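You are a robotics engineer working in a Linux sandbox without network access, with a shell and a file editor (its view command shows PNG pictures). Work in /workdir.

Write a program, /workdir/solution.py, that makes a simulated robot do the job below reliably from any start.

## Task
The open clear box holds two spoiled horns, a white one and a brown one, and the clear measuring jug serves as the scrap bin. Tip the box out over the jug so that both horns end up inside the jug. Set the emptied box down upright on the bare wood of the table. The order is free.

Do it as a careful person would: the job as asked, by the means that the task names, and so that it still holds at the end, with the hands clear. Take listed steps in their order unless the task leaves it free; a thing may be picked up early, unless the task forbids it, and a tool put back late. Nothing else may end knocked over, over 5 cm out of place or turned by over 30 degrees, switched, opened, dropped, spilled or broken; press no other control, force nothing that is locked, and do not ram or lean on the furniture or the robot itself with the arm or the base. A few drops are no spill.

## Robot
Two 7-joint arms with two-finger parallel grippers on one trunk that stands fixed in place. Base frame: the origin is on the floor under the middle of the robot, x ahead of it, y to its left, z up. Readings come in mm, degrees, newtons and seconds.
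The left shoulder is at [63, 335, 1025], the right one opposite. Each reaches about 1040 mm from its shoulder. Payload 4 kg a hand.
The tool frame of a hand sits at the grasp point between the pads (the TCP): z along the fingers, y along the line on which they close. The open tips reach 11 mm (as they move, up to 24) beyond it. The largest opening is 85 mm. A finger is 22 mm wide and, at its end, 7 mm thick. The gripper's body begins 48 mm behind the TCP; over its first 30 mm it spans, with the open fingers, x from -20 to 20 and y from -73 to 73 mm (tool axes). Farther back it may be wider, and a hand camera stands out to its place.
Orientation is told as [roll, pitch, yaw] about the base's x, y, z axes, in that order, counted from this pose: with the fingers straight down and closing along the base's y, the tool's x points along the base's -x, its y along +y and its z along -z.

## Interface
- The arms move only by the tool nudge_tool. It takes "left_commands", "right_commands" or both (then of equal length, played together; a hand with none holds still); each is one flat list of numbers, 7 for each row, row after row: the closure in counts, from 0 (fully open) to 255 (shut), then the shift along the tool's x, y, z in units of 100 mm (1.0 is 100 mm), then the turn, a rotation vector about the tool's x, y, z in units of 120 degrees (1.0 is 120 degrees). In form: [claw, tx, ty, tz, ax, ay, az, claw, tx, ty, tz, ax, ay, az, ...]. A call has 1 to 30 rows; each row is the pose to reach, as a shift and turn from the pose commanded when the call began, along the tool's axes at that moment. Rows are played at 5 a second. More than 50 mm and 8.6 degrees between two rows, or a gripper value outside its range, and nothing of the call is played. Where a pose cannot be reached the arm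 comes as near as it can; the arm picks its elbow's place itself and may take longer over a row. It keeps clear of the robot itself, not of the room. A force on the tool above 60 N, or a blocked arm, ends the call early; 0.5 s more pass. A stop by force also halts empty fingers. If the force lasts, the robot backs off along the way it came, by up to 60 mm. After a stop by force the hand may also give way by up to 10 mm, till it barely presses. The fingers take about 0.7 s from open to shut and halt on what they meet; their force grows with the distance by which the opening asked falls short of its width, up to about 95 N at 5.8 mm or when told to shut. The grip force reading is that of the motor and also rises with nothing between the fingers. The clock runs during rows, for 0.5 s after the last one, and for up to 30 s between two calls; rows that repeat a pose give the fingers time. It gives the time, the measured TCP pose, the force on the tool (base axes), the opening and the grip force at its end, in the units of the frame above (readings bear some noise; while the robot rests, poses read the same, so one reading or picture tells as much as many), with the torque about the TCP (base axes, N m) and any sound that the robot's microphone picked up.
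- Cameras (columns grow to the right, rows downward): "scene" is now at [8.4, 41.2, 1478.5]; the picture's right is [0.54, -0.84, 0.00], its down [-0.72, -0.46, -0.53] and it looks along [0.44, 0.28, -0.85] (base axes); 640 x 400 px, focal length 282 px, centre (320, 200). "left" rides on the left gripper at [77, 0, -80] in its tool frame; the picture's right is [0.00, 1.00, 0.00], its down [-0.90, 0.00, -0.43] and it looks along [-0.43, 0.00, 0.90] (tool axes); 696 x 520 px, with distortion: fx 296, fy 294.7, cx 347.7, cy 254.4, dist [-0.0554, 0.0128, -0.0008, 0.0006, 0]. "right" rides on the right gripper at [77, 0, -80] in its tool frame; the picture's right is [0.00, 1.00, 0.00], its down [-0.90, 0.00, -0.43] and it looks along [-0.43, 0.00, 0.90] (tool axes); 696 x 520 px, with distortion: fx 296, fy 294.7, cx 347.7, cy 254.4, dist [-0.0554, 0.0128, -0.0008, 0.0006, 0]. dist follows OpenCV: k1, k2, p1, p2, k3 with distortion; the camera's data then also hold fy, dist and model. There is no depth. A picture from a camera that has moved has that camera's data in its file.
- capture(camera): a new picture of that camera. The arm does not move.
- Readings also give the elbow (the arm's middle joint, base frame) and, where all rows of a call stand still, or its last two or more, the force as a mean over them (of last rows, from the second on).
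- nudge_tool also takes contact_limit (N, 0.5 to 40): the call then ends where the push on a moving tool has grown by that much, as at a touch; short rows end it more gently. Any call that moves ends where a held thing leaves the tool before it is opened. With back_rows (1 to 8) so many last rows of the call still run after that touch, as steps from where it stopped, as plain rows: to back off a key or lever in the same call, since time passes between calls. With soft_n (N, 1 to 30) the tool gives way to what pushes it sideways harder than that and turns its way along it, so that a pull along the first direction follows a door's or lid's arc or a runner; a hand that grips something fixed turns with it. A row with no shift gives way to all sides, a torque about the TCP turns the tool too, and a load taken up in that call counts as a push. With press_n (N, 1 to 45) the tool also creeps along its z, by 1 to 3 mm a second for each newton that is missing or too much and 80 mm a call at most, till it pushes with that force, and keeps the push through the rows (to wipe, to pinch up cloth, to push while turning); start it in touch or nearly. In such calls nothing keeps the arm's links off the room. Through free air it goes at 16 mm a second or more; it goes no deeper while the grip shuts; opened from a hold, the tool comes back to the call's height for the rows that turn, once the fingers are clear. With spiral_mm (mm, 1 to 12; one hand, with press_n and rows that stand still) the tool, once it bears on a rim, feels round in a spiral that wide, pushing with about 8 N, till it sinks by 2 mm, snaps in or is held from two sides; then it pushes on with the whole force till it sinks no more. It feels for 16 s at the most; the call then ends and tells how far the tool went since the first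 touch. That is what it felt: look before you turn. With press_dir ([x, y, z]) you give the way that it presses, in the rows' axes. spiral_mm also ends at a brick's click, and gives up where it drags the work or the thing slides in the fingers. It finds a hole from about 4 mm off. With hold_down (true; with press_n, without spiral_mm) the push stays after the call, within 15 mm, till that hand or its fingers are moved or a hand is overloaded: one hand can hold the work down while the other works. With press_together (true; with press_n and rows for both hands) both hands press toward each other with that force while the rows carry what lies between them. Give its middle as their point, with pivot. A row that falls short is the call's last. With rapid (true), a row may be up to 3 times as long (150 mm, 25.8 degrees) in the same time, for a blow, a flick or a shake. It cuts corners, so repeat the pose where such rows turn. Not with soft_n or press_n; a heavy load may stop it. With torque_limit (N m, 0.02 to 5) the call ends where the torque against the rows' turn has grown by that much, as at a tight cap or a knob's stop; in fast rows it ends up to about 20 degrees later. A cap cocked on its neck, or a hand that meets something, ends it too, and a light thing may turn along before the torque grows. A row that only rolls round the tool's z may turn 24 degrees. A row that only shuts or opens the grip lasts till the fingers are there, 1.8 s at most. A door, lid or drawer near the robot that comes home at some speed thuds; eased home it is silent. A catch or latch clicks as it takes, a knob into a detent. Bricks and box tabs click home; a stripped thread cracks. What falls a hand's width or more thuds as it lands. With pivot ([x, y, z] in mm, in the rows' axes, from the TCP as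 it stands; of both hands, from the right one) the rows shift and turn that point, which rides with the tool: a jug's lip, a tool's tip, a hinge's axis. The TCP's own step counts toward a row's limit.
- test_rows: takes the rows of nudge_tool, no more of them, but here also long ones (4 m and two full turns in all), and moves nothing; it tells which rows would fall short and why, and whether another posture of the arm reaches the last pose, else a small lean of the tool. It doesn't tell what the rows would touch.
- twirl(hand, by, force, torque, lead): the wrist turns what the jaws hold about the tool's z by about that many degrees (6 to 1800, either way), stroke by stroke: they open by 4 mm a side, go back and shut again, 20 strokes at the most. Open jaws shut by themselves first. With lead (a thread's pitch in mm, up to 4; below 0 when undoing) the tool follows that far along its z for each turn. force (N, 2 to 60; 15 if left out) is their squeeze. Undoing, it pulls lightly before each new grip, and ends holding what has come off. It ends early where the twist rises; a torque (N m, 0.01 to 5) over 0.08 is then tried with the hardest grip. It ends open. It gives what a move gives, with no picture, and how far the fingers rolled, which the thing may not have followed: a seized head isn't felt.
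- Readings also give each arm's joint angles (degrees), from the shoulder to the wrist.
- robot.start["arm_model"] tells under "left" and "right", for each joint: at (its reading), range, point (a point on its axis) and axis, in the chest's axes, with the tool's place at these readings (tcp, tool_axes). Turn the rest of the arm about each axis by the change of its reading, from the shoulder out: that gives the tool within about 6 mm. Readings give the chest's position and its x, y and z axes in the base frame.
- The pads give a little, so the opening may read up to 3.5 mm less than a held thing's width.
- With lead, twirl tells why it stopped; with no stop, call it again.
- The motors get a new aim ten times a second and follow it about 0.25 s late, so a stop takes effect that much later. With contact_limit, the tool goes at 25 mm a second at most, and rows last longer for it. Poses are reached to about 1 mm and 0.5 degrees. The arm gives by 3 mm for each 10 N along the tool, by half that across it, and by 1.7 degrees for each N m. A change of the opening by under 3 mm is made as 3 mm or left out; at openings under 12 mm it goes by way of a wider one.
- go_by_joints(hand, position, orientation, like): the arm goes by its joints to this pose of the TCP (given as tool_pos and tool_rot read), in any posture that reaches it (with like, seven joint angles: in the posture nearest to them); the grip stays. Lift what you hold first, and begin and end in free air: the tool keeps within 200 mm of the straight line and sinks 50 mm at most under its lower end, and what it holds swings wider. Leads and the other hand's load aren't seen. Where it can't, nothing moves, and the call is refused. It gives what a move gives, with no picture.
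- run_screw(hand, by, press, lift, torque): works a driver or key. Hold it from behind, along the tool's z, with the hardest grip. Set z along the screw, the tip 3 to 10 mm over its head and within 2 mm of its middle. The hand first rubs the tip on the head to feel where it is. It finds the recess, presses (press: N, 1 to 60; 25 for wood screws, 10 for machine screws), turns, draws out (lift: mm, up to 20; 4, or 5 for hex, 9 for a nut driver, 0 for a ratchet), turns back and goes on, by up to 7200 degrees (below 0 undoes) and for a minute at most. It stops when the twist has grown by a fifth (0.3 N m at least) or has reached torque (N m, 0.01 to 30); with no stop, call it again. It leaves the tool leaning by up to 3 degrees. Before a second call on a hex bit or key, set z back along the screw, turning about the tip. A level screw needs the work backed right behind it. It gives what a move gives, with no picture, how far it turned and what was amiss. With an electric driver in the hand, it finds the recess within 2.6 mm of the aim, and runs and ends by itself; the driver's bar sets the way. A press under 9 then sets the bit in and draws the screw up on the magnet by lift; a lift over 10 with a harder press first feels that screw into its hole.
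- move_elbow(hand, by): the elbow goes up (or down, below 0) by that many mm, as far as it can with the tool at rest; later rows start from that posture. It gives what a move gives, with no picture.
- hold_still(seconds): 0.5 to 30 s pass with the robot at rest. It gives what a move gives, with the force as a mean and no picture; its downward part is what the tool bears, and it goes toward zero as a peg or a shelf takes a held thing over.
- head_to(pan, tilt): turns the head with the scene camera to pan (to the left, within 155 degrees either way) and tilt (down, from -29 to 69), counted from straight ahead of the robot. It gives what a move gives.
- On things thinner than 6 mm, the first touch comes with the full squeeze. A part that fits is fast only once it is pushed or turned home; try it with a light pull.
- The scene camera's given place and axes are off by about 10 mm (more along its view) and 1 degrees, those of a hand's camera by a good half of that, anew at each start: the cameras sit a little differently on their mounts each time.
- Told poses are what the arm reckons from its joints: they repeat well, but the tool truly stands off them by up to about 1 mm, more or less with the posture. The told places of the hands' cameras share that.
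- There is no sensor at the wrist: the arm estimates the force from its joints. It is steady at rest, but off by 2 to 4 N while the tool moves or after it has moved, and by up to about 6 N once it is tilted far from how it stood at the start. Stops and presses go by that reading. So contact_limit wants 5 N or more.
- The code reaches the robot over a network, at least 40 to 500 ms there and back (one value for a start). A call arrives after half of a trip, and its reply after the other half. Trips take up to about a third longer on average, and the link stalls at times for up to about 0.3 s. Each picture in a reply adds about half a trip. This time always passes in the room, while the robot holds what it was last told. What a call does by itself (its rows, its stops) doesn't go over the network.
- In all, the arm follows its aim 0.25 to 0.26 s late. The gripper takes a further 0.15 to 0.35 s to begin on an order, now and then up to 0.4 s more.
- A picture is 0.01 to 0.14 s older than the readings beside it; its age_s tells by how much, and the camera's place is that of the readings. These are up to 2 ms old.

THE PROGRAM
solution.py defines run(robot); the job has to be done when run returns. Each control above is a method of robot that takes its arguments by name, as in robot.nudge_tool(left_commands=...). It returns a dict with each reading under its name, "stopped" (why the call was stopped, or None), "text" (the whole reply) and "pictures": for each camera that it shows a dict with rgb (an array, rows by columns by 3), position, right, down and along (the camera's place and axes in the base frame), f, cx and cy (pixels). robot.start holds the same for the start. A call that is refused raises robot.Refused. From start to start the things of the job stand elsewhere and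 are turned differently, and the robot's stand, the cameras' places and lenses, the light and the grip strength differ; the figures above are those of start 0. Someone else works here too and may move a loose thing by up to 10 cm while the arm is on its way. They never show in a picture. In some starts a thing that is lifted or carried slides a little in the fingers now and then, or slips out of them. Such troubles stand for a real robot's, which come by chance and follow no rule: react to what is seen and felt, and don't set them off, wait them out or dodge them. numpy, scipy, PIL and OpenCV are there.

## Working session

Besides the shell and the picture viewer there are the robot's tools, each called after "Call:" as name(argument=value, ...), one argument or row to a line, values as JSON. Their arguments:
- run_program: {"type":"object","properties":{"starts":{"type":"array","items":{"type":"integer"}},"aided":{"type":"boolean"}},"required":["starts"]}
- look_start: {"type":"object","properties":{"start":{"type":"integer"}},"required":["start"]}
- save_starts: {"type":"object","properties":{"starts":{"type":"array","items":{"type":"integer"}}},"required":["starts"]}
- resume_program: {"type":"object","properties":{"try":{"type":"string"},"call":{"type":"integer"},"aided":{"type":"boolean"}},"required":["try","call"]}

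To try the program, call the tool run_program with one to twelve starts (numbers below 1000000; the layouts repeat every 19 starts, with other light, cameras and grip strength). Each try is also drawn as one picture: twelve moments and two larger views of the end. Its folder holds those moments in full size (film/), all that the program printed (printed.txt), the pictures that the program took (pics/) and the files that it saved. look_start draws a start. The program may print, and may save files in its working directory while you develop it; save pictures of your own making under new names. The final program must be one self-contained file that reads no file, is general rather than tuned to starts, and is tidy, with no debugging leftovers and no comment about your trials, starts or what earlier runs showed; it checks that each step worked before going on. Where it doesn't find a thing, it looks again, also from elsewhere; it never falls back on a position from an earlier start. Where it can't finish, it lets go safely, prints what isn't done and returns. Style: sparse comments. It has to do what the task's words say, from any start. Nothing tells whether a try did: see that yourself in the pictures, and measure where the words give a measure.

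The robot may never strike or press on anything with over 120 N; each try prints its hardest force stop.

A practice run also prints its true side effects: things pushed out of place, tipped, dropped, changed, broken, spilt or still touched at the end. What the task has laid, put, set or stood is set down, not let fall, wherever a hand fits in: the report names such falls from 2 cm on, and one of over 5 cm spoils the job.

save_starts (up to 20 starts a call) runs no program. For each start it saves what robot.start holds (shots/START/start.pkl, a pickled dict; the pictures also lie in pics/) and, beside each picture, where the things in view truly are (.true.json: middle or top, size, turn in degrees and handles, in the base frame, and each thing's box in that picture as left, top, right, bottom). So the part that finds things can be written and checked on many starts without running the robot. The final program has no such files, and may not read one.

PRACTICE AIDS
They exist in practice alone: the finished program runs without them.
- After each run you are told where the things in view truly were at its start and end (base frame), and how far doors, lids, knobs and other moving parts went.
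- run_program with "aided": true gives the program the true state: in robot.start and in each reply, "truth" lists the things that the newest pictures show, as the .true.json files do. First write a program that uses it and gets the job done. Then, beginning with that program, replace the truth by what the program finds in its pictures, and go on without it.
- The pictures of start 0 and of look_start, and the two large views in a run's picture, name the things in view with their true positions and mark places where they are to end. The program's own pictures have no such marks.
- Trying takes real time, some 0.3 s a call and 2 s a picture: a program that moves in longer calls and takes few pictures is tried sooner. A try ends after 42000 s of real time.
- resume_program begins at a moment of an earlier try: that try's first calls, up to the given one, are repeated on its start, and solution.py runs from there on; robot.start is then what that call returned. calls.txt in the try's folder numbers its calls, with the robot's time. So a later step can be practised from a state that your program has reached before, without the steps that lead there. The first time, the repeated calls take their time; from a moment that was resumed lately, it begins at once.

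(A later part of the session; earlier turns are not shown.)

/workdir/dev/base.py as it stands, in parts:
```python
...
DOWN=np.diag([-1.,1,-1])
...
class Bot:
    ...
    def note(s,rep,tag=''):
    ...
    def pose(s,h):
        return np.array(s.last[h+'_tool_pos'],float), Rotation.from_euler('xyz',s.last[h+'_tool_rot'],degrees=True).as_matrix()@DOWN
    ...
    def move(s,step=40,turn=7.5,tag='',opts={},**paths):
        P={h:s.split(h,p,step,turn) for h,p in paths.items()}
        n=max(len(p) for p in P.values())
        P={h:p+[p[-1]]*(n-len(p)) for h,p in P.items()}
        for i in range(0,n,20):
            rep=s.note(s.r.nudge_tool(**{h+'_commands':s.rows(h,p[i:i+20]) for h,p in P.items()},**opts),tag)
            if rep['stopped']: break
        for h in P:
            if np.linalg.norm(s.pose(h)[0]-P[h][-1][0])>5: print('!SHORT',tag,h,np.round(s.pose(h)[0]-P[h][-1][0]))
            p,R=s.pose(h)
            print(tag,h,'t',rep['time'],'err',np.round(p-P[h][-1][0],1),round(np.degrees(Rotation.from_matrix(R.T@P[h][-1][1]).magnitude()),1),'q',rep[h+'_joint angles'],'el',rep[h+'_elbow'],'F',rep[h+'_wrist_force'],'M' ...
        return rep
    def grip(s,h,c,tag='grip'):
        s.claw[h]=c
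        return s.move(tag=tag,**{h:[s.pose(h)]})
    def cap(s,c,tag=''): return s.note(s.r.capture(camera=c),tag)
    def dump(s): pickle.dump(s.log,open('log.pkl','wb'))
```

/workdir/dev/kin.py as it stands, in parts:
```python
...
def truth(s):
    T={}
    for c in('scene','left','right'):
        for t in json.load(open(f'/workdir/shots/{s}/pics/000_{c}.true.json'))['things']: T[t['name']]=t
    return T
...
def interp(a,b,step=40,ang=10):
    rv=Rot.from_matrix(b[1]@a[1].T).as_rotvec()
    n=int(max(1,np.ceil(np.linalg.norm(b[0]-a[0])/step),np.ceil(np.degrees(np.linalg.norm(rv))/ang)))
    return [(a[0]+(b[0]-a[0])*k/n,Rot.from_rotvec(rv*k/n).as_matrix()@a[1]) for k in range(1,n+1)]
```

```bash
cd /workdir; cat > dev/vis.py <<'E'
import numpy as np, cv2, pickle, time
from scipy.spatial.transform import Rotation
from scipy.optimize import least_squares
X,Y,Z=np.eye(3)
def rot(ax,deg): return Rotation.from_rotvec(np.radians(deg)*np.asarray(ax,float)).as_matrix()
class View:
    def __init__(s,pic,mount=None):
        s.rgb=pic['rgb'];s.told_p=np.array(pic['position'],float)
        s.told_R=Rotation.from_matrix(np.c_[pic['right'],pic['down'],pic['along']]).as_matrix()
        s.K=np.array([[pic['f'],0,pic['cx']],[0,pic.get('fy',pic['f']),pic['cy']],[0,0,1.]])
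        s.dist=np.array(pic.get('dist',np.zeros(5)),float)
        s.correct(np.zeros(6) if mount is None else mount)
    def correct(s,m):
        s.p=s.told_p+s.told_R@m[:3];s.R=s.told_R@Rotation.from_rotvec(np.radians(m[3:6])).as_matrix()
    def project(s,P):
        c=(P-s.p)@s.R;z=np.maximum(c[...,2],1e-3);x,y=c[...,0]/z,c[...,1]/z
        k1,k2,p1,p2,k3=s.dist;r=np.minimum(x*x+y*y,4);g=1+r*(k1+r*(k2+r*k3))
        return np.stack([s.K[0,0]*(x*g+2*p1*x*y+p2*(r+2*x*x))+s.K[0,2],s.K[1,1]*(y*g+p1*(r+2*y*y)+2*p2*x*y)+s.K[1,2]],-1)
    def local_rays(s,uv):
        n=cv2.undistortPoints(np.asarray(uv,np.float64).reshape(-1,1,2),s.K,s.dist).reshape(-1,2)
        n=np.c_[n,np.ones(len(n))];return n/np.linalg.norm(n,axis=1)[:,None]
    def on_plane(s,uv,z):
        d=s.local_rays(uv)@s.R.T;return s.p+d*((z-s.p[2])/d[:,2])[:,None]
def meet(p,a,q,b):
    w=q-p;ab=(a*b).sum(1);wa=(w*a).sum(-1);wb=(w*b).sum(-1);den=np.maximum(1-ab*ab,1e-6)
    s=(wa-ab*wb)/den;t=(ab*wa-wb)/den
    n=np.cross(a,b);n/=np.linalg.norm(n,axis=1)[:,None]+1e-9
    return (p+a*s[:,None]+q+b*t[:,None])/2,(w*n).sum(-1)/np.maximum(np.hypot(s,t),50),np.minimum(s,t)
def features(v):
    g=cv2.cvtColor(v.rgb,cv2.COLOR_RGB2GRAY)
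    k,d=cv2.SIFT_create(2500,contrastThreshold=0.015,enable_precise_upscale=True).detectAndCompute(g,None)
    return v.local_rays([p.pt for p in k]),d
def calibrate(views,off=0):
    F=[features(v) for v in views];pairs=[]
    for i in range(len(views)):
        for j in range(i):
            m=cv2.BFMatcher().knnMatch(F[i][1],F[j][1],k=2)
            m=np.array([(a.queryIdx,a.trainIdx) for a,b in m if a.distance<.75*b.distance])
            if len(m)==0: continue
            a,b=F[i][0][m[:,0]],F[j][0][m[:,1]]
            P,e,s=meet(views[i].p,a@views[i].R.T,views[j].p,b@views[j].R.T)
            ok=(abs(e)<.05)&(s>150)&(s<1000)&(P[:,2]>600)&(P[:,2]<1000)
            pairs.append((i,j,a[ok],b[ok]))
    def tri(m):
        for v in views: v.correct(m)
        o=[meet(views[i].p,a@views[i].R.T,views[j].p,b@views[j].R.T) for i,j,a,b in pairs]
        return np.vstack([x[0] for x in o]),np.concatenate([x[1] for x in o])*300
    m=np.zeros(6)
    for sc in(3,1,.4):
        m=least_squares(lambda m:np.r_[tri(m)[1],m/np.array([6,6,6,.6,.6,.6])*.5],m,loss='cauchy',f_scale=sc).x
    P,e=tri(m);P=P[abs(e)<.6]
    return m,P,e,[len(p[2]) for p in pairs]
def load(run):
    return pickle.load(open(f'/workdir/runs/{run}/log.pkl','rb'))
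def get(log,tag,cam='left',k=-1):
    r=[d for t,d in log if t==tag and cam in d['pictures']];return r[k] if r else None
E
cat > dev/t_cal.py <<'E'
import sys; sys.path.insert(0,'/workdir/dev')
from vis import *
out={}
for s in range(1,12):
    log=load(f'004_start{s}')
    z0=log[0][1]['all']['craft table']['top'][2];line=f'{s}'
    for tags in(('v1','v2','v3','v4'),('v1','v2','v3','v4','j2','over','pre')):
        views=[View(get(log,t)['pictures']['left']) for t in tags]
        t=time.time();m,P,e,n=calibrate(views)
        h,ed=np.histogram(P[:,2],np.arange(700,820,1.));h=np.convolve(h,[1,2,3,2,1],'same');zz=ed[h.argmax()]+.5
        zz=np.median(P[abs(P[:,2]-zz)<4,2])
        line+=f' | {m.round(1)} n={sum(n)} med={np.median(abs(e)):.2f} dz={zz-z0:.1f} t={time.time()-t:.1f}'
    out[s]=m;print(line)
pickle.dump(out,open('/workdir/dev/mounts.pkl','wb'))
E
python3 dev/t_cal.py
```

```text
1 | [-3.8  3.8  3.  -0.  -0.3  0.2] n=302 med=0.14 dz=16.9 t=0.5 | [-3.4  4.   1.9 -0.  -0.4  0.2] n=787 med=0.13 dz=17.7 t=0.9
2 | [-5.3 -3.   0.5 -0.1  0.8 -0.2] n=263 med=0.20 dz=16.3 t=0.6 | [-4.6 -2.5 -2.2 -0.1  0.7 -0.2] n=708 med=0.16 dz=2.6 t=1.4
3 | [-5.4  1.8  7.9 -0.1 -0.5 -0.5] n=214 med=0.20 dz=2.2 t=0.4 | [-5.8  2.9  6.5 -0.1 -0.5 -0.4] n=674 med=0.19 dz=3.9 t=0.8
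4 | [ 1.5  6.1 13.7 -0.2 -0.4  0.5] n=308 med=0.20 dz=18.2 t=0.6 | [ 2.   5.6 13.2 -0.3 -0.5  0.5] n=657 med=0.26 dz=19.1 t=1.4
5 | [ 7.5 -1.8  4.4 -0.2  0.   0. ] n=357 med=0.14 dz=17.8 t=0.5 | [ 6.1 -0.4  1.3 -0.1  0.2  0.2] n=940 med=0.16 dz=2.5 t=1.0
6 | [-1.5 -0.3 -0.  -0.3  0.6 -0.6] n=300 med=0.16 dz=16.3 t=0.5 | [-1.2  0.4 -2.8 -0.3  0.5 -0.5] n=790 med=0.20 dz=17.9 t=1.2
7 | [ 4.1  1.5 13.5 -0.7 -0.1 -0.2] n=280 med=0.13 dz=3.0 t=0.5 | [ 4.   1.5 13.4 -0.7 -0.1 -0.2] n=702 med=0.18 dz=3.3 t=1.0
8 | [-4.3  2.9  3.1 -0.1 -0.1  0.1] n=207 med=0.28 dz=19.9 t=0.6 | [-3.5  1.5  3.6 -0.2 -0.1 -0.1] n=703 med=0.31 dz=3.1 t=1.3
9 | [-5.4  1.1  1.1  0.7  0.1  0.3] n=322 med=0.22 dz=13.3 t=0.6 | [-3.1  0.1 -1.6  0.5 -0.1  0.2] n=742 med=0.29 dz=1.5 t=1.3
10 | [-4.3  8.  -1.5 -0.2  0.3  0.2] n=248 med=0.17 dz=23.4 t=0.4 | [-4.3  4.8  4.5 -0.3  0.3  0.1] n=635 med=0.21 dz=1.3 t=0.7
11 | [-4.   0.8  0.   0.4 -0.5  0.5] n=191 med=0.20 dz=-0.6 t=0.5 | [-2.3  2.3 -5.9  0.4 -0.6  0.5] n=637 med=0.27 dz=4.7 t=1.1
```

```bash
cd /workdir; cat >> dev/vis.py <<'E'
def sample(img,uv,border=0):
    return cv2.remap(img,uv[...,0].astype(np.float32),uv[...,1].astype(np.float32),cv2.INTER_LINEAR,borderMode=cv2.BORDER_CONSTANT,borderValue=border)
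def free_mask(v):
    g=cv2.GaussianBlur(v.rgb.max(2),(0,0),1.5);h,w=g.shape
    dark=(g<0.3*np.percentile(g,75)).astype(np.uint8)
    n,lab=cv2.connectedComponents(dark)
    ids=np.unique(lab[-1]);m=np.isin(lab,ids[ids>0]);m[:int(.5*h)]=0
    m=cv2.dilate(cv2.morphologyEx(m.astype(np.uint8),cv2.MORPH_CLOSE,np.ones((21,21),np.uint8)),np.ones((11,11),np.uint8))
    m[:3]=m[-3:]=1;m[:,:3]=m[:,-3:]=1
    return m==0
def plane_matches(views,z,res=1.25):
    xs,ys=np.arange(380,1150,res),np.arange(-550,700,res)
    G=np.dstack([*np.meshgrid(xs,ys,indexing='ij'),np.full((len(xs),len(ys)),z)])
    maps=[]
    for v in views:
        uv=v.project(G);g=np.log(v.rgb.astype(np.float32).mean(2)+8)
        o=cv2.GaussianBlur(sample(g,uv),(0,0),1.2);ok=sample(free_mask(v).astype(np.float32),uv)>.99
        hp=o-cv2.GaussianBlur(o,(0,0),5);hp/=np.sqrt(cv2.GaussianBlur(hp*hp,(0,0),10)+.01**2)
        maps.append((np.clip(128+45*hp,0,255).astype(np.uint8),cv2.erode(ok.astype(np.uint8),np.ones((31,31),np.uint8))))
    pairs=[]
    for i in range(len(views)):
        for j in range(i):
            (A,ma),(B,mb)=maps[i],maps[j]
            p=cv2.goodFeaturesToTrack(A,500,.08,14,mask=ma&mb,blockSize=15)
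            if p is None: continue
            kw=dict(winSize=(25,25),maxLevel=1)
            q,ok,err=cv2.calcOpticalFlowPyrLK(A,B,p,None,**kw);r,ok2,_=cv2.calcOpticalFlowPyrLK(B,A,q,None,**kw)
            good=(ok&ok2).ravel().astype(bool)&(np.linalg.norm(r-p,axis=2).ravel()<.3)&(err.ravel()<20)
            if good.sum()<5: continue
            def rays(v,u): u=u[good,0];return v.local_rays(v.project(np.c_[xs[0]+u[:,1]*res,ys[0]+u[:,0]*res,np.full(len(u),z)]))
            pairs.append((i,j,rays(views[i],p),rays(views[j],q)))
    return pairs
def adjust(views,pairs,m,scales,z=None):
    def tri(m):
        for v in views: v.correct(m)
        o=[meet(views[i].p,a@views[i].R.T,views[j].p,b@views[j].R.T) for i,j,a,b in pairs]
        return np.vstack([x[0] for x in o]),np.concatenate([x[1] for x in o])*300
    for sc in scales:
        m=least_squares(lambda m:np.r_[tri(m)[1],m/np.array([6,6,6,.6,.6,.6])*.5],m,loss='cauchy',f_scale=sc).x
    return (m,*tri(m))
def floor_of(zs):
    h,ed=np.histogram(zs,np.arange(600,1000,1.));h=np.convolve(h,[1,2,3,2,1],'same');zz=ed[np.argmax(h>.4*h.max())]+2
    for _ in range(3): zz=np.median(zs[abs(zs-zz)<4])
    return zz
E
cat > dev/t_cal.py <<'E'
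import sys; sys.path.insert(0,'/workdir/dev')
from vis import *
out={}
for s in range(1,12):
    log=load(f'004_start{s}')
    z0=log[0][1]['all']['craft table']['top'][2];line=f'{s}'
    for tags in(('v1','v2','v3','v4'),('v1','v2','v3','v4','j2','over')):
        views=[View(get(log,t)['pictures']['left']) for t in tags]
        t=time.time();m,P,e,n=calibrate(views);zz=floor_of(P[:,2])
        pairs=plane_matches(views,zz);m,P,e=adjust(views,pairs,m,(.5,.3))
        z1=floor_of(P[abs(e)<.6,2])
        line+=f' | {m.round(1)} n={len(e)} med={np.median(abs(e)):.2f} dz={zz-z0:.1f} {z1-z0:.1f} t={time.time()-t:.1f}'
    out[s]=m;print(line)
pickle.dump(out,open('/workdir/dev/mounts.pkl','wb'))
E
python3 dev/t_cal.py
```

```text
1 | [-2.7  4.2  2.7  0.  -0.4  0.2] n=431 med=0.07 dz=0.6 0.7 t=0.9 | [ 0.7  5.4  4.5  0.1 -0.7  0.1] n=625 med=0.22 dz=17.7 14.0 t=1.3
2 | [-3.6 -2.7 -2.9 -0.2  0.6 -0.2] n=418 med=0.09 dz=-0.1 2.0 t=0.9 | [-3.5 -2.6 -3.  -0.2  0.6 -0.2] n=869 med=0.09 dz=2.2 2.5 t=1.4
3 | [-5.2  1.8  8.3 -0.1 -0.5 -0.5] n=340 med=0.06 dz=2.2 2.1 t=0.7 | [-5.1  2.   7.5 -0.1 -0.5 -0.5] n=678 med=0.07 dz=3.3 2.2 t=1.1
4 | [ 1.7  5.7 13.5 -0.3 -0.4  0.5] n=505 med=0.10 dz=1.6 1.3 t=0.9 | [ 1.7  5.  12.9 -0.4 -0.4  0.5] n=981 med=0.12 dz=2.4 1.9 t=1.5
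5 | [ 7.   0.1  2.8 -0.   0.1  0.1] n=468 med=0.13 dz=-1.9 1.1 t=0.7 | [ 6.8 -1.   2.2 -0.1  0.1  0.1] n=962 med=0.13 dz=1.6 1.1 t=1.3
6 | [-1.1  0.2 -3.4 -0.4  0.5 -0.6] n=503 med=0.11 dz=-1.3 1.1 t=0.8 | [-1.1 -1.1 -2.7 -0.5  0.5 -0.6] n=1004 med=0.13 dz=-0.1 -0.1 t=1.4
7 | [ 4.1  0.9 15.6 -0.7 -0.1 -0.2] n=288 med=0.06 dz=3.0 0.5 t=0.7 | [ 4.4  1.4 13.4 -0.7 -0.1 -0.2] n=585 med=0.06 dz=3.4 3.0 t=1.2
8 | [-3.6  0.5  4.9 -0.3 -0.1 -0.1] n=365 med=0.11 dz=3.6 -0.7 t=0.8 | [-3.4  1.2  3.3 -0.3 -0.2 -0.1] n=810 med=0.11 dz=3.7 2.1 t=1.5
9 | [-3.6 -1.   4.5  0.5 -0.   0.1] n=398 med=0.13 dz=-0.5 -4.5 t=0.9 | [-2.4  0.4 -2.9  0.4 -0.1  0.2] n=873 med=0.15 dz=2.2 1.8 t=1.5
10 | [-4.   5.1  4.3 -0.3  0.3  0.1] n=429 med=0.05 dz=6.9 0.2 t=0.7 | [-4.2  5.   4.4 -0.3  0.3  0.1] n=828 med=0.07 dz=0.8 0.7 t=1.1
11 | [-2.9  1.3 -1.5  0.4 -0.5  0.5] n=388 med=0.14 dz=-0.6 0.2 t=0.9 | [-2.4  2.5 -5.   0.4 -0.6  0.5] n=772 med=0.14 dz=5.4 3.8 t=1.4
```

```bash
cd /workdir; cat > dev/t_shape.py <<'E'
import sys; sys.path.insert(0,'/workdir/dev')
from vis import *
M=pickle.load(open('/workdir/dev/mounts.pkl','rb'))
def rect(v,c,yaw,z,hx,hy,res):
    a,b=np.meshgrid(np.arange(-hx,hx,res),np.arange(-hy,hy,res));R=rot(Z,yaw)
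    P=np.array([c[0],c[1],z])+a[...,None]*R[:,0]-b[...,None]*R[:,1]
    im=sample(v.rgb,v.project(P)).astype(float);lo,hi=np.percentile(im,[8,99]);im=np.clip((im-lo)/(hi-lo)*255,0,255).astype(np.uint8)
    for k in range(-100,101,10):
        for j in range(-100,101,10):
            cv2.circle(im,(int((k+hx)/res),int((j+hy)/res)),2 if k%50==0 and j%50==0 else 0,(255,0,0),-1)
    return im
rows=[]
for s in(3,5):
    log=load(f'004_start{s}');r=get(log,'pre');b=r['all']['food box'];v=View(r['pictures']['left'],M[s])
    rows.append(np.hstack([rect(v,b['centre'],b['yaw'],b['foot_top_z'][k],100,55,.33) for k in(1,0)]))
im=np.vstack(rows)
rows=[]
for s in(3,5):
    log=load(f'004_start{s}');r=get(log,'j1');b=r['all']['measuring jug'];v=View(r['pictures']['left'],M[s])
    rows.append(rect(v,b['centre'],b['yaw'],b['foot_top_z'][1],100,75,.33))
im=np.vstack([im,np.hstack(rows)])
cv2.imwrite('/tmp/a.png',im[...,::-1])
E
python3 dev/t_shape.py
```

```text
(no output)
```

View /tmp/a.png

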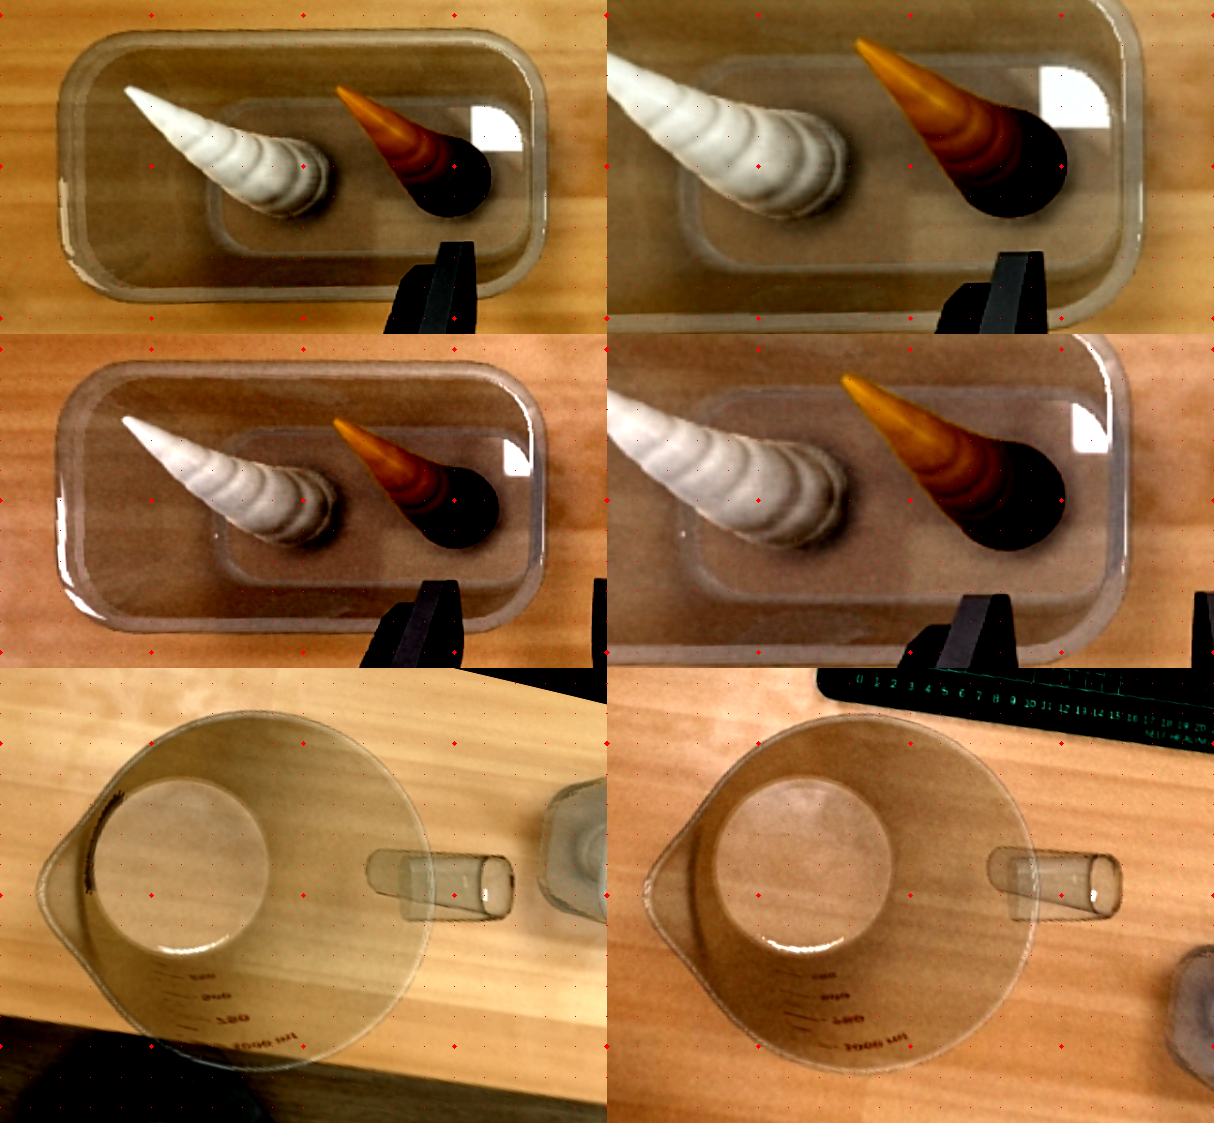

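```bash
cd /workdir; python3 - <<'E'
s=open('dev/base.py').read()
s=s.replace("X,Y,Z=np.eye(3)","X,Y,Z=np.eye(3)\n_out=open('out.txt','w')\ndef print(*a): _out.write(' '.join(map(str,a))+'\\n');_out.flush()")
s=s.replace("""            rep=s.note(s.r.nudge_tool(""","""            if i and any(np.linalg.norm(s.pose(h)[0]-P[h][i-1][0])>8 for h in P): break
            rep=s.note(s.r.nudge_tool(""")
open('dev/base.py','w').write(s)
E
cat > dev/exp3.py <<'E'
def hold(lip,az,th,lean,depth,draft,off):
    Rb=rot(Z,az)@rot(Y,th)
    Rt=rot(Y,-draft)@rot(X,-lean)@rot(Z,90)@DOWN
    return lip+Rb@np.array([-158,off,-depth]),Rb@Rt
def run(robot):
    b=Bot(robot)
    V=lambda *a:np.array(a,float)
    b.move(right=[(V(470,-560,1160),DOWN)],left=[(V(540,60,1160),rot(Z,90)@DOWN),(V(540,-30,1130),rot(Y,-20)@rot(Z,180)@DOWN)],tag='aside')
    b.cap('left')
    def rel():
        t=b.truth['food box'];p,R=b.pose('left');d=np.array(t['centre'])-p
        return f"[dz{d[2]-d0[2]:.0f} t{t['tilt']} y{(t['yaw']-yaw0+90)%180-90:.0f} w{b.last['left_grip_width']}]"
    for var in((20,19,3,0),(15,24,3,0),(30,-4,9,5),(25,10,3,2)):
        box=b.truth['food box'];bc=np.array(box['centre']);bc[2]=box['foot_top_z'][1];yaw0=box['yaw']
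        az=box['yaw']%180;lip=bc+rot(Z,az)[:,0]*81
        p,R=hold(lip,az,0,*var);d0=np.array(box['centre'])-p
        b.claw['left']=185
        b.move(left=[(p-R[:,2]*80,R)],tag='pre')
        b.move(left=[(p,R)],step=15,tag='in',opts=dict(contact_limit=10))
        b.grip('left',255);b.cap('left');o=rel()+f" F{b.last['left_grasp_force']}"
        b.move(left=[(p+Z*35,R)],step=15,tag='lift');o+=rel()
        for k in range(6):
            b.move(left=[(p+Z*110,R),(p+[-60,-30,110],R),(p+[40,0,110],R),(p+Z*35,R)]*2,step=35,tag='w');o+=rel()
        b.move(left=[(p,R)],step=5,tag='down',opts=dict(contact_limit=12))
        b.grip('left',185);o+=' open'+rel()
        b.move(left=[(p-R[:,2]*80,R)],tag='out');b.cap('left')
        print('#',var,o)
E
cat dev/base.py dev/exp3.py > solution.py
```

```text
(no output)
```

Call:
run_program(
  starts=[10,9,6,11],
  aided=true,
)

```text
start 10: the program ran to its end; ended at 211 s after 87 calls; force stops 0; side effects: none; picture: runs/005_start10/film.png
truly, at the start (base frame, mm): left horn middle [576.0, 4.0, 787.0], turned -87.0 degrees; measuring jug middle [502.0, 378.0, 825.0], turned -40.0 degrees; painted horn middle [580.0, -65.0, 788.0], turned -87.0 degrees; food box middle [574.0, -32.0, 783.0], turned -87.0 degrees; craft table top [870.0, -15.0, 753.0], turned -87.0 degrees
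truly, at the end (base frame, mm): left horn middle [558.0, -6.0, 787.0], turned -95.0 degrees; measuring jug middle [502.0, 378.0, 825.0], turned -40.0 degrees; painted horn middle [548.0, -66.0, 788.0], turned -136.0 degrees; food box middle [563.0, -47.0, 783.0], turned -99.0 degrees; craft table top [870.0, -15.0, 753.0], turned -87.0 degrees; green bowl middle [860.0, -81.0, 786.0], turned -87.0 degrees; white bowl middle [835.0, 72.0, 786.0], turned -87.0 degrees; lid middle [586.0, -582.0, 761.0], turned -87.0 degrees; ceramic tile middle [831.0, -408.0, 756.0], turned -82.0 degrees; cutting mat middle [933.0, -6.0, 754.0], turned -87.0 degrees

start 9: the program ran to its end; ended at 206 s after 87 calls; force stops 0; side effects: none; picture: runs/005_start9/film.png
truly, at the start (base frame, mm): left horn middle [560.0, -5.0, 801.0], turned -84.0 degrees; measuring jug middle [467.0, 303.0, 839.0], turned -135.0 degrees; painted horn middle [567.0, -74.0, 802.0], turned -84.0 degrees; food box middle [560.0, -41.0, 796.0], turned -84.0 degrees; craft table top [854.0, -11.0, 766.0], turned -84.0 degrees
truly, at the end (base frame, mm): left horn middle [534.0, -60.0, 801.0], turned -101.0 degrees; measuring jug middle [467.0, 303.0, 839.0], turned -135.0 degrees; painted horn middle [507.0, -129.0, 802.0], turned -152.0 degrees; food box middle [508.0, -107.0, 796.0], turned -114.0 degrees; craft table top [854.0, -11.0, 766.0], turned -84.0 degrees; lid middle [596.0, -590.0, 774.0], turned -84.0 degrees; green bowl middle [849.0, -81.0, 799.0], turned -84.0 degrees

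start 6: the program ran to its end; ended at 212 s after 87 calls; force stops 0; side effects: none; picture: runs/005_start6/film.png
truly, at the start (base frame, mm): left horn middle [531.0, -101.0, 797.0], turned -96.0 degrees; measuring jug middle [508.0, 188.0, 834.0], turned 41.0 degrees; painted horn middle [524.0, -169.0, 798.0], turned -96.0 degrees; food box middle [524.0, -136.0, 792.0], turned -96.0 degrees; craft table top [819.0, -165.0, 762.0], turned -96.0 degrees
truly, at the end (base frame, mm): left horn middle [525.0, -90.0, 797.0], turned -109.0 degrees; painted horn middle [540.0, -117.0, 798.0], turned -48.0 degrees; food box middle [517.0, -142.0, 792.0], turned -103.0 degrees; craft table top [819.0, -165.0, 762.0], turned -96.0 degrees; green bowl middle [796.0, -231.0, 795.0], turned -96.0 degrees; white bowl middle [796.0, -70.0, 795.0], turned -96.0 degrees; lid middle [450.0, -681.0, 770.0], turned -96.0 degrees; thermometer button middle [631.0, -683.0, 778.0], slid to -0.0 (shut 0.0, open 2.0); cutting mat middle [883.0, -166.0, 763.0], turned -96.0 degrees; ceramic tile middle [720.0, -547.0, 766.0], turned -91.0 degrees; probe thermometer middle [622.0, -768.0, 770.0], turned -96.0 degrees
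truly, parts that move: thermometer button slides from 0 (shut) to 2 (open) mm: -0 at the start, -0 to -0 on the way, -0 at the end

start 11: the program ran to its end; ended at 169 s after 77 calls; force stops 0; side effects: none; picture: runs/005_start11/film.png
truly, at the start (base frame, mm): left horn middle [639.0, -59.0, 788.0], turned -86.0 degrees; measuring jug middle [617.0, 144.0, 825.0], turned 1.0 degrees; painted horn middle [643.0, -128.0, 789.0], turned -86.0 degrees; food box middle [637.0, -95.0, 783.0], turned -86.0 degrees; craft table top [933.0, -75.0, 753.0], turned -86.0 degrees
truly, at the end (base frame, mm): left horn middle [634.0, -41.0, 788.0], turned -86.0 degrees; measuring jug middle [617.0, 144.0, 825.0], turned 1.0 degrees; painted horn middle [623.0, -76.0, 789.0], turned -96.0 degrees; food box middle [633.0, -95.0, 783.0], turned -92.0 degrees; craft table top [933.0, -75.0, 753.0], turned -86.0 degrees; green bowl middle [921.0, -144.0, 786.0], turned -86.0 degrees; white bowl middle [895.0, 14.0, 786.0], turned -86.0 degrees; cutting mat middle [996.0, -66.0, 754.0], turned -86.0 degrees; ceramic tile middle [897.0, -469.0, 757.0], turned -81.0 degrees; lid middle [653.0, -645.0, 761.0], turned -86.0 degrees
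```

```bash
cd /workdir; for s in 10 9 6 11; do echo == $s; grep '^#\|!ST\|!HE\|!SH' runs/005_start$s/out.txt | cut -c1-330; done
```

```text
== 10
!SHORT down left [ 0. -2.  8.]
!SHORT out left [-1.  4. -9.]
# (20, 19, 3, 0) [dz-2 t2 y-2 w7.6] F80.2[dz-8 t6 y-1 w7.2][dz-6 t7 y-2 w5.6][dz-5 t7 y-1 w5.6][dz-6 t7 y-2 w5.6][dz-6 t7 y-1 w5.6][dz-6 t7 y-1 w5.6][dz-7 t8 y-2 w5.6] open[dz-4 t4 y-2 w22.8]
# (15, 24, 3, 0) [dz-2 t1 y0 w5.6] F79.2[dz-6 t4 y0 w5.6][dz-4 t3 y1 w5.6][dz-4 t3 y0 w5.6][dz-4 t3 y1 w5.6][dz-4 t3 y0 w5.6][dz-4 t3 y0 w5.6][dz-5 t3 y0 w5.6] open[dz-4 t0 y0 w22.8]
# (30, -4, 9, 5) [dz-1 t0 y0 w7.6] F81.7[dz-1 t0 y0 w7.6][dz0 t1 y0 w7.6][dz9 t4 y0 w7.2][dz9 t4 y0 w7.2][dz9 t4 y0 w7.2][dz12 t5 y-1 w7.2][dz16 t6 y-1 w7.2] open[dz1 t0 y-5 w22.8]
# (25, 10, 3, 2) [dz-2 t1 y0 w6.8] F81.1[dz-6 t4 y0 w6.8][dz-5 t4 y0 w6.8][dz-1 t5 y-1 w7.2][dz-1 t6 y-1 w7.2][dz-1 t5 y-1 w7.2][dz-2 t6 y-1 w7.2][dz-2 t6 y-1 w7.2] open[dz-4 t0 y-2 w22.8]
== 9
!SHORT down left [ 0. -1.  8.]
!SHORT out left [-1.  3. -8.]
# (20, 19, 3, 0) [dz-0 t2 y-2 w7.4] F72.4[dz-6 t6 y-1 w7.0][dz-4 t7 y-1 w5.5][dz-4 t7 y-1 w5.5][dz-4 t7 y-1 w5.5][dz-5 t8 y-1 w5.5][dz-5 t8 y-1 w5.5][dz-6 t8 y-1 w5.5] open[dz-2 t4 y-4 w22.6]
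# (15, 24, 3, 0) [dz-1 t1 y-1 w5.5] F71.5[dz-4 t4 y1 w5.5][dz-3 t3 y0 w5.5][dz-4 t3 y0 w5.5][dz-3 t3 y0 w5.5][dz-4 t3 y0 w5.5][dz-3 t3 y0 w5.5][dz-3 t3 y1 w5.5] open[dz-2 t0 y0 w22.6]
# (30, -4, 9, 5) [dz0 t0 y0 w7.4] F74.0[dz-0 t0 y0 w7.4][dz1 t1 y0 w7.4][dz9 t4 y0 w7.0][dz19 t8 y-1 w6.6][dz20 t8 y-1 w6.6][dz22 t10 y-2 w8.2][dz26 t14 y-3 w5.9] open[dz25 t15 y-3 w22.6]
# (25, 10, 3, 2) [dz15 t12 y-2 w5.5] F71.5[dz16 t11 y-2 w5.5][dz15 t11 y-2 w5.5][dz15 t11 y-2 w5.5][dz15 t11 y-3 w5.5][dz15 t11 y-2 w5.5][dz14 t11 y-2 w5.5][dz14 t11 y-2 w5.5] open[dz-93 t0 y-16 w22.6]
== 6
!SHORT down left [-0. -0.  7.]
!SHORT out left [-1.  3. -6.]
# (20, 19, 3, 0) [dz-1 t2 y1 w8.1] F76.6[dz-6 t5 y2 w7.3][dz-5 t5 y2 w7.3][dz-5 t5 y2 w7.3][dz-5 t5 y1 w7.3][dz-5 t5 y0 w7.3][dz-5 t5 y1 w7.3][dz-4 t5 y1 w7.3] open[dz-6 t0 y-1 w22.7]
# (15, 24, 3, 0) [dz-3 t2 y-1 w5.6] F74.9[dz-6 t4 y0 w5.6][dz-4 t3 y0 w5.6][dz-5 t3 y0 w5.6][dz-5 t3 y0 w5.6][dz-5 t3 y0 w5.6][dz-4 t3 y0 w5.6][dz-5 t3 y0 w5.6] open[dz-3 t1 y0 w22.7]
# (30, -4, 9, 5) [dz0 t0 y0 w7.6] F77.5[dz0 t0 y0 w7.6][dz1 t0 y0 w7.6][dz5 t3 y0 w7.3][dz9 t4 y0 w7.3][dz13 t6 y-1 w7.3][dz12 t6 y-1 w7.3][dz12 t6 y-1 w7.3] open[dz-1 t0 y-6 w22.7]
!SHORT out left [ 1.  4. -4.]
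# (25, 10, 3, 2) [dz-2 t1 y-1 w7.3] F77.1[dz-6 t5 y-1 w7.3][dz-5 t4 y0 w7.3][dz-3 t4 y0 w6.7][dz-3 t5 y0 w6.7][dz-3 t4 y0 w6.7][dz-3 t5 y0 w6.7][dz-4 t4 y0 w6.7] open[dz-3 t0 y1 w22.7]
== 11
!SHORT w left [ -1. -11.  75.]
!SHORT w left [ -1. -11.  74.]
!SHORT w left [ -1. -11.  74.]
!SHORT w left [ -2. -12.  75.]
!SHORT w left [ -2. -11.  74.]
!SHORT w left [ -2. -11.  75.]
!SHORT down left [-2. -0.  6.]
!SHORT out left [ 2.  2. -5.]
# (20, 19, 3, 0) [dz-3 t2 y-3 w8.0] F46.7[dz-8 t6 y0 w7.5][dz-7 t5 y-1 w7.5][dz-6 t5 y-1 w7.2][dz-7 t5 y-1 w7.2][dz-7 t5 y-1 w7.2][dz-7 t5 y0 w7.2][dz-8 t5 y0 w7.2] open[dz-6 t0 y0 w22.8]
!SHORT w left [-2.  1. 66.]
!SHORT w left [-2.  2. 69.]
!SHORT w left [-2.  2. 71.]
!SHORT w left [-2.  2. 72.]
!SHORT w left [-2.  2. 73.]
!SHORT w left [-3.  3. 73.]
# (15, 24, 3, 0) [dz-2 t2 y-1 w5.5] F45.0[dz-5 t4 y0 w5.2][dz-4 t4 y0 w5.2][dz-4 t4 y0 w5.2][dz-5 t4 y-1 w5.2][dz-5 t4 y-1 w5.2][dz-5 t4 y-1 w5.2][dz-4 t4 y0 w5.2] open[dz-3 t0 y-1 w22.8]
# (30, -4, 9, 5) [dz0 t0 y0 w7.5] F47.7[dz-16 t12 y-1 w8.5][dz-15 t11 y0 w8.5][dz-6 t4 y0 w8.0][dz1 t2 y0 w7.5][dz4 t4 y0 w7.5][dz5 t4 y-1 w7.2][dz5 t4 y0 w7.2] open[dz0 t0 y-2 w22.8]
# (25, 10, 3, 2) [dz-1 t1 y-2 w7.5] F47.5[dz-5 t5 y0 w7.2][dz-5 t4 y0 w7.2][dz-5 t4 y0 w7.2][dz-5 t5 y0 w7.2][dz-6 t5 y0 w7.2][dz-5 t4 y0 w7.2][dz-5 t5 y0 w7.2] open[dz-3 t0 y-1 w22.8]
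```

```bash
cd /workdir; cat > dev/t_m.py <<'E'
import sys; sys.path.insert(0,'/workdir/dev')
from vis import *
rows=[]
for cam,tag,h in(('scene','tip45',70),('right','watch',130)):
    row=[]
    for s in(1,4,5,7,9,10):
        log=load(f'004_start{s}');r=get(log,tag,cam);v=View(r['pictures'][cam]);u=v.project(np.array(r['all']['measuring jug']['centre']))
        row.append(cv2.resize(cv2.getRectSubPix(v.rgb,(2*h,2*h),tuple(map(float,u))),(300,300),interpolation=cv2.INTER_CUBIC))
    rows.append(np.hstack(row))
row=[]
for s in(1,4,5,7,9,10):
    log=load(f'004_start{s}');r=get(log,'j3');v=View(r['pictures']['left']);u=v.project(np.array(r['all']['measuring jug']['centre']))
    row.append(cv2.resize(cv2.getRectSubPix(v.rgb,(220,220),tuple(map(float,u))),(300,300),interpolation=cv2.INTER_CUBIC))
rows.append(np.hstack(row))
cv2.imwrite('/tmp/a.png',np.vstack(rows)[...,::-1])
E
python3 dev/t_m.py
```

```text
(no output)
```

View /tmp/a.png

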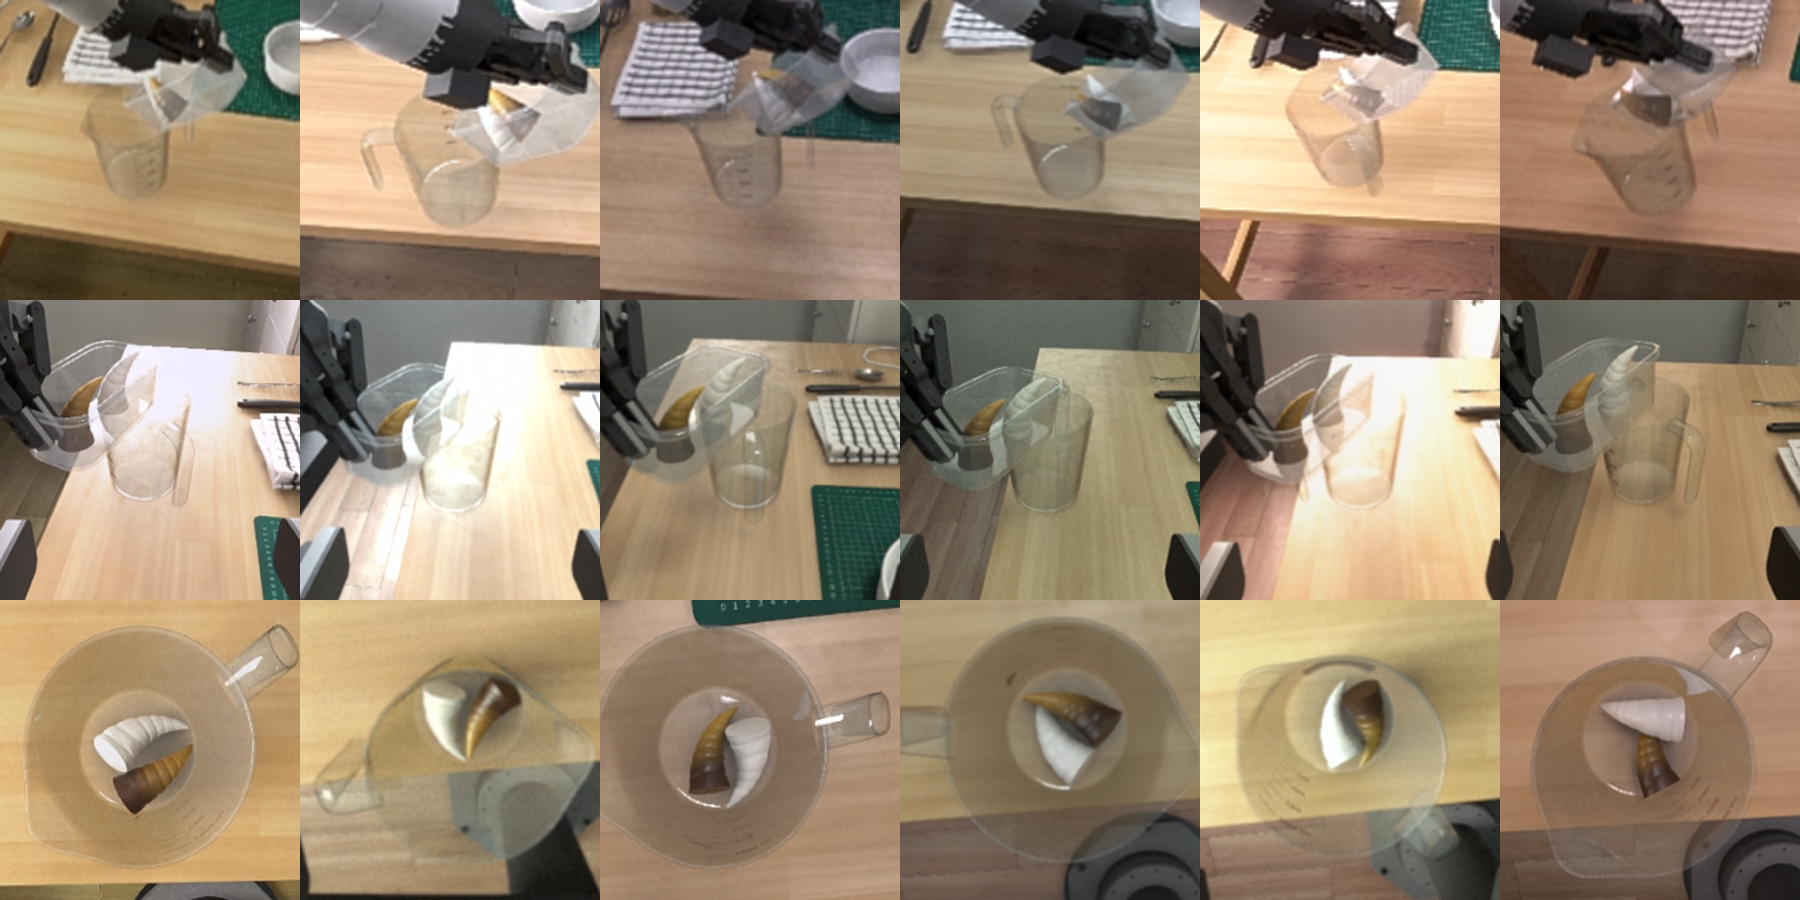

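```bash
cd /workdir; cat > dev/exp4.py <<'E'
V=lambda *a:np.array(a,float)
def grasp_in_box(side,lean,depth=25):
    R=rot(Y,-6.5)@rot(X,-lean*side)@rot(Z,90*side)@DOWN
    return V(-75.5,1.5*side,-depth),R
def tool(box,g): return box[0]+box[1]@g[0],box[1]@g[1]
def pour_box(jc,az,th):
    R=rot(Z,az)@rot(Y,th)
    h=np.interp(th,[0,50,90],[25,22,9])+max(0,61*np.cos(np.radians(th))-7*np.sin(np.radians(th)))
    return jc-20*rot(Z,az)[:,0]+Z*h-R[:,0]*80,R
def look(x,y,z,lean,roll=0,yaw=180): return V(x,y,z),rot(X,-roll)@rot(Y,-lean)@rot(Z,yaw)@DOWN
def rpy(R): return [float(a) for a in Rotation.from_matrix(R@DOWN.T).as_euler('xyz',degrees=True)]
def run(robot):
    b=Bot(robot)
    try: job(b,robot)
    finally: b.dump()
def job(b,robot):
    def joints(h,pose,like):
        rep=b.note(robot.go_by_joints(hand=h,position=[float(a) for a in pose[0]],orientation=rpy(pose[1]),like=like));print('joints',h,rep['time'],rep[h+'_joint angles'],rep[h+'_tool_pos'])
    def test(path):
        rep=robot.test_rows(left_commands=b.rows('left',path));return rep
    def boxpose(end):
        box=b.truth['food box'];bc=np.array(box['centre']);bc[2]=box['foot_top_z'][1]
        return bc,rot(Z,box['yaw']%180+(0 if end>0 else 180))
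    def jugpos():
        jug=b.truth['measuring jug'];ja=np.radians(jug['yaw']);jc=np.array(jug['centre'])-16.5*np.array([np.cos(ja),np.sin(ja),0]);jc[2]=jug['foot_top_z'][1];return jc
    b.note(robot.head_to(pan=15,tilt=50),'head')
    joints('right',(V(330,-600,1200),rot(Z,-60)@DOWN),[-45,10,0,75,0,95,150])
    joints('left',look(540,120,1160,0,0,90),[25,30,0,50,0,100,65]);b.cap('left','v1')
    b.move(left=[look(560,380,1130,5,20)],tag='v2');b.cap('left','v2');b.cap('scene','v2')
    b.move(left=[look(560,130,1130,25,0)],tag='v3');b.cap('left','v3')
    b.move(left=[look(520,-110,1100,12,-5)],tag='v4');b.cap('left','v4')
    jc=jugpos()
    b.move(left=[look(max(jc[0]-75,450),jc[1]+10,jc[2]+150,0,10)],tag='j1');b.cap('left','j1')
    b.move(left=[look(max(jc[0]-75,450),jc[1]-150,jc[2]+120,5,0)],tag='j2');b.cap('left','j2')
    for end in(-1,1):
        g=grasp_in_box(end,25);box=boxpose(end);p,R=tool(box,g)
        for az in (range(30,140,15) if end>0 else range(195,300,15)):
            path=[(p-R[:,2]*120+Z*30,R),(p,R),(p+Z*25,R),tool(pour_box(jc,az,0),g)]+[tool(pour_box(jc,az,t),g) for t in range(10,131,10)]
            rep=test(path);print('#T',end,az,{k:v for k,v in rep.items()})
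    g=grasp_in_box(1,25);box=boxpose(1);p,R=tool(box,g)
    b.move(left=[(p-R[:,2]*170+V(0,60,10),R)],tag='over');b.cap('left','over')
    b.claw['left']=185
    b.move(left=[(p-R[:,2]*85,R)],tag='pre');b.cap('left','pre')
    b.move(left=[(p,R)],step=15,tag='in',opts=dict(contact_limit=10));b.cap('left','in')
    b.grip('left',255);b.held=True;b.cap('left','shut')
    b.move(left=[(p+Z*25,R)],step=15,tag='lift');b.cap('left','lift')
    for az in(75,60,90,45,105):
        rep=test([tool(pour_box(jc,az,t),g) for t in range(0,131,10)]);print('#U',az,rep['text'])
        if 'short' not in rep['text']: break
    pour=lambda t:tool(pour_box(jc,az,t),g)
    up=pour(0)[0]-rot(Z,az)[:,0]*110
    if up[1]<p[1]+20: up=np.r_[p[:2]+[0,20],up[2]]
    b.move(left=[(np.r_[up[:2],p[2]+25],R),(up,pour(0)[1])],step=30,tag='up');b.cap('left','up')
    b.move(left=[pour(0)],step=30,tag='carry');b.cap('left','carry')
    for a,c in((0,35),(35,50),(50,90),(90,110),(110,125)):
        rep=b.move(left=[pour(t) for t in np.arange(a+2.5,c+1,2.5)],tag=f'tip{c}')
        if c in(35,50,110): b.cap('scene',f'tip{c}')
        if c in(50,110): b.cap('left',f'tip{c}')
    b.move(left=[pour(t) for t in np.arange(120,-1,-5)],tag='back');b.cap('left','back')
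    b.move(left=[(up,pour(0)[1]),(np.r_[up[:2],p[2]+25],R),(p+Z*15,R)],step=30,tag='return');b.cap('left','return')
    b.move(left=[(p-Z*3,R)],step=4,tag='down',opts=dict(contact_limit=10))
    b.grip('left',185)
    b.held=False
    b.move(left=[(p-R[:,2]*85,R)],tag='out');b.cap('left','out')
    b.claw['left']=0
    b.move(left=[(p-R[:,2]*170+V(0,60,10),R)],tag='out2');b.cap('left','out2')
    b.move(left=[look(max(jc[0]-75,450),jc[1]+10,jc[2]+150,0,10)],tag='j3');b.cap('left','j3')
E
cat dev/base.py dev/exp4.py > solution.py
```

```text
(no output)
```

Call:
run_program(
  starts=[18,10],
  aided=true,
)

```text
start 18: the program ran to its end; ended at 88 s after 68 calls; force stops 0; side effects: none; picture: runs/006_start18/film.png
truly, at the start (base frame, mm): left horn middle [601.0, 27.0, 786.0], turned -85.0 degrees; measuring jug middle [528.0, 425.0, 824.0], turned 46.0 degrees; painted horn middle [607.0, -42.0, 787.0], turned -85.0 degrees; food box middle [600.0, -9.0, 782.0], turned -85.0 degrees; craft table top [895.0, 16.0, 752.0], turned -85.0 degrees
truly, at the end (base frame, mm): left horn middle [528.0, 430.0, 768.0], turned 41.0 degrees; measuring jug middle [528.0, 430.0, 824.0], turned 44.0 degrees; painted horn middle [502.0, 411.0, 766.0], turned -74.0 degrees; food box middle [594.0, -12.0, 782.0], turned -82.0 degrees; craft table top [895.0, 16.0, 752.0], turned -85.0 degrees

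start 10: the program ran to its end; ended at 84 s after 68 calls; force stops 0; side effects: none; picture: runs/006_start10/film.png
truly, at the start (base frame, mm): left horn middle [576.0, 4.0, 787.0], turned -87.0 degrees; measuring jug middle [502.0, 378.0, 825.0], turned -40.0 degrees; painted horn middle [580.0, -65.0, 788.0], turned -87.0 degrees; food box middle [574.0, -32.0, 783.0], turned -87.0 degrees; craft table top [870.0, -15.0, 753.0], turned -87.0 degrees
truly, at the end (base frame, mm): left horn middle [457.0, 391.0, 770.0], turned -166.0 degrees; measuring jug middle [499.0, 378.0, 825.0], turned -42.0 degrees; painted horn middle [497.0, 384.0, 768.0], turned 19.0 degrees; food box middle [572.0, -33.0, 783.0], turned -86.0 degrees; craft table top [870.0, -15.0, 753.0], turned -87.0 degrees
```

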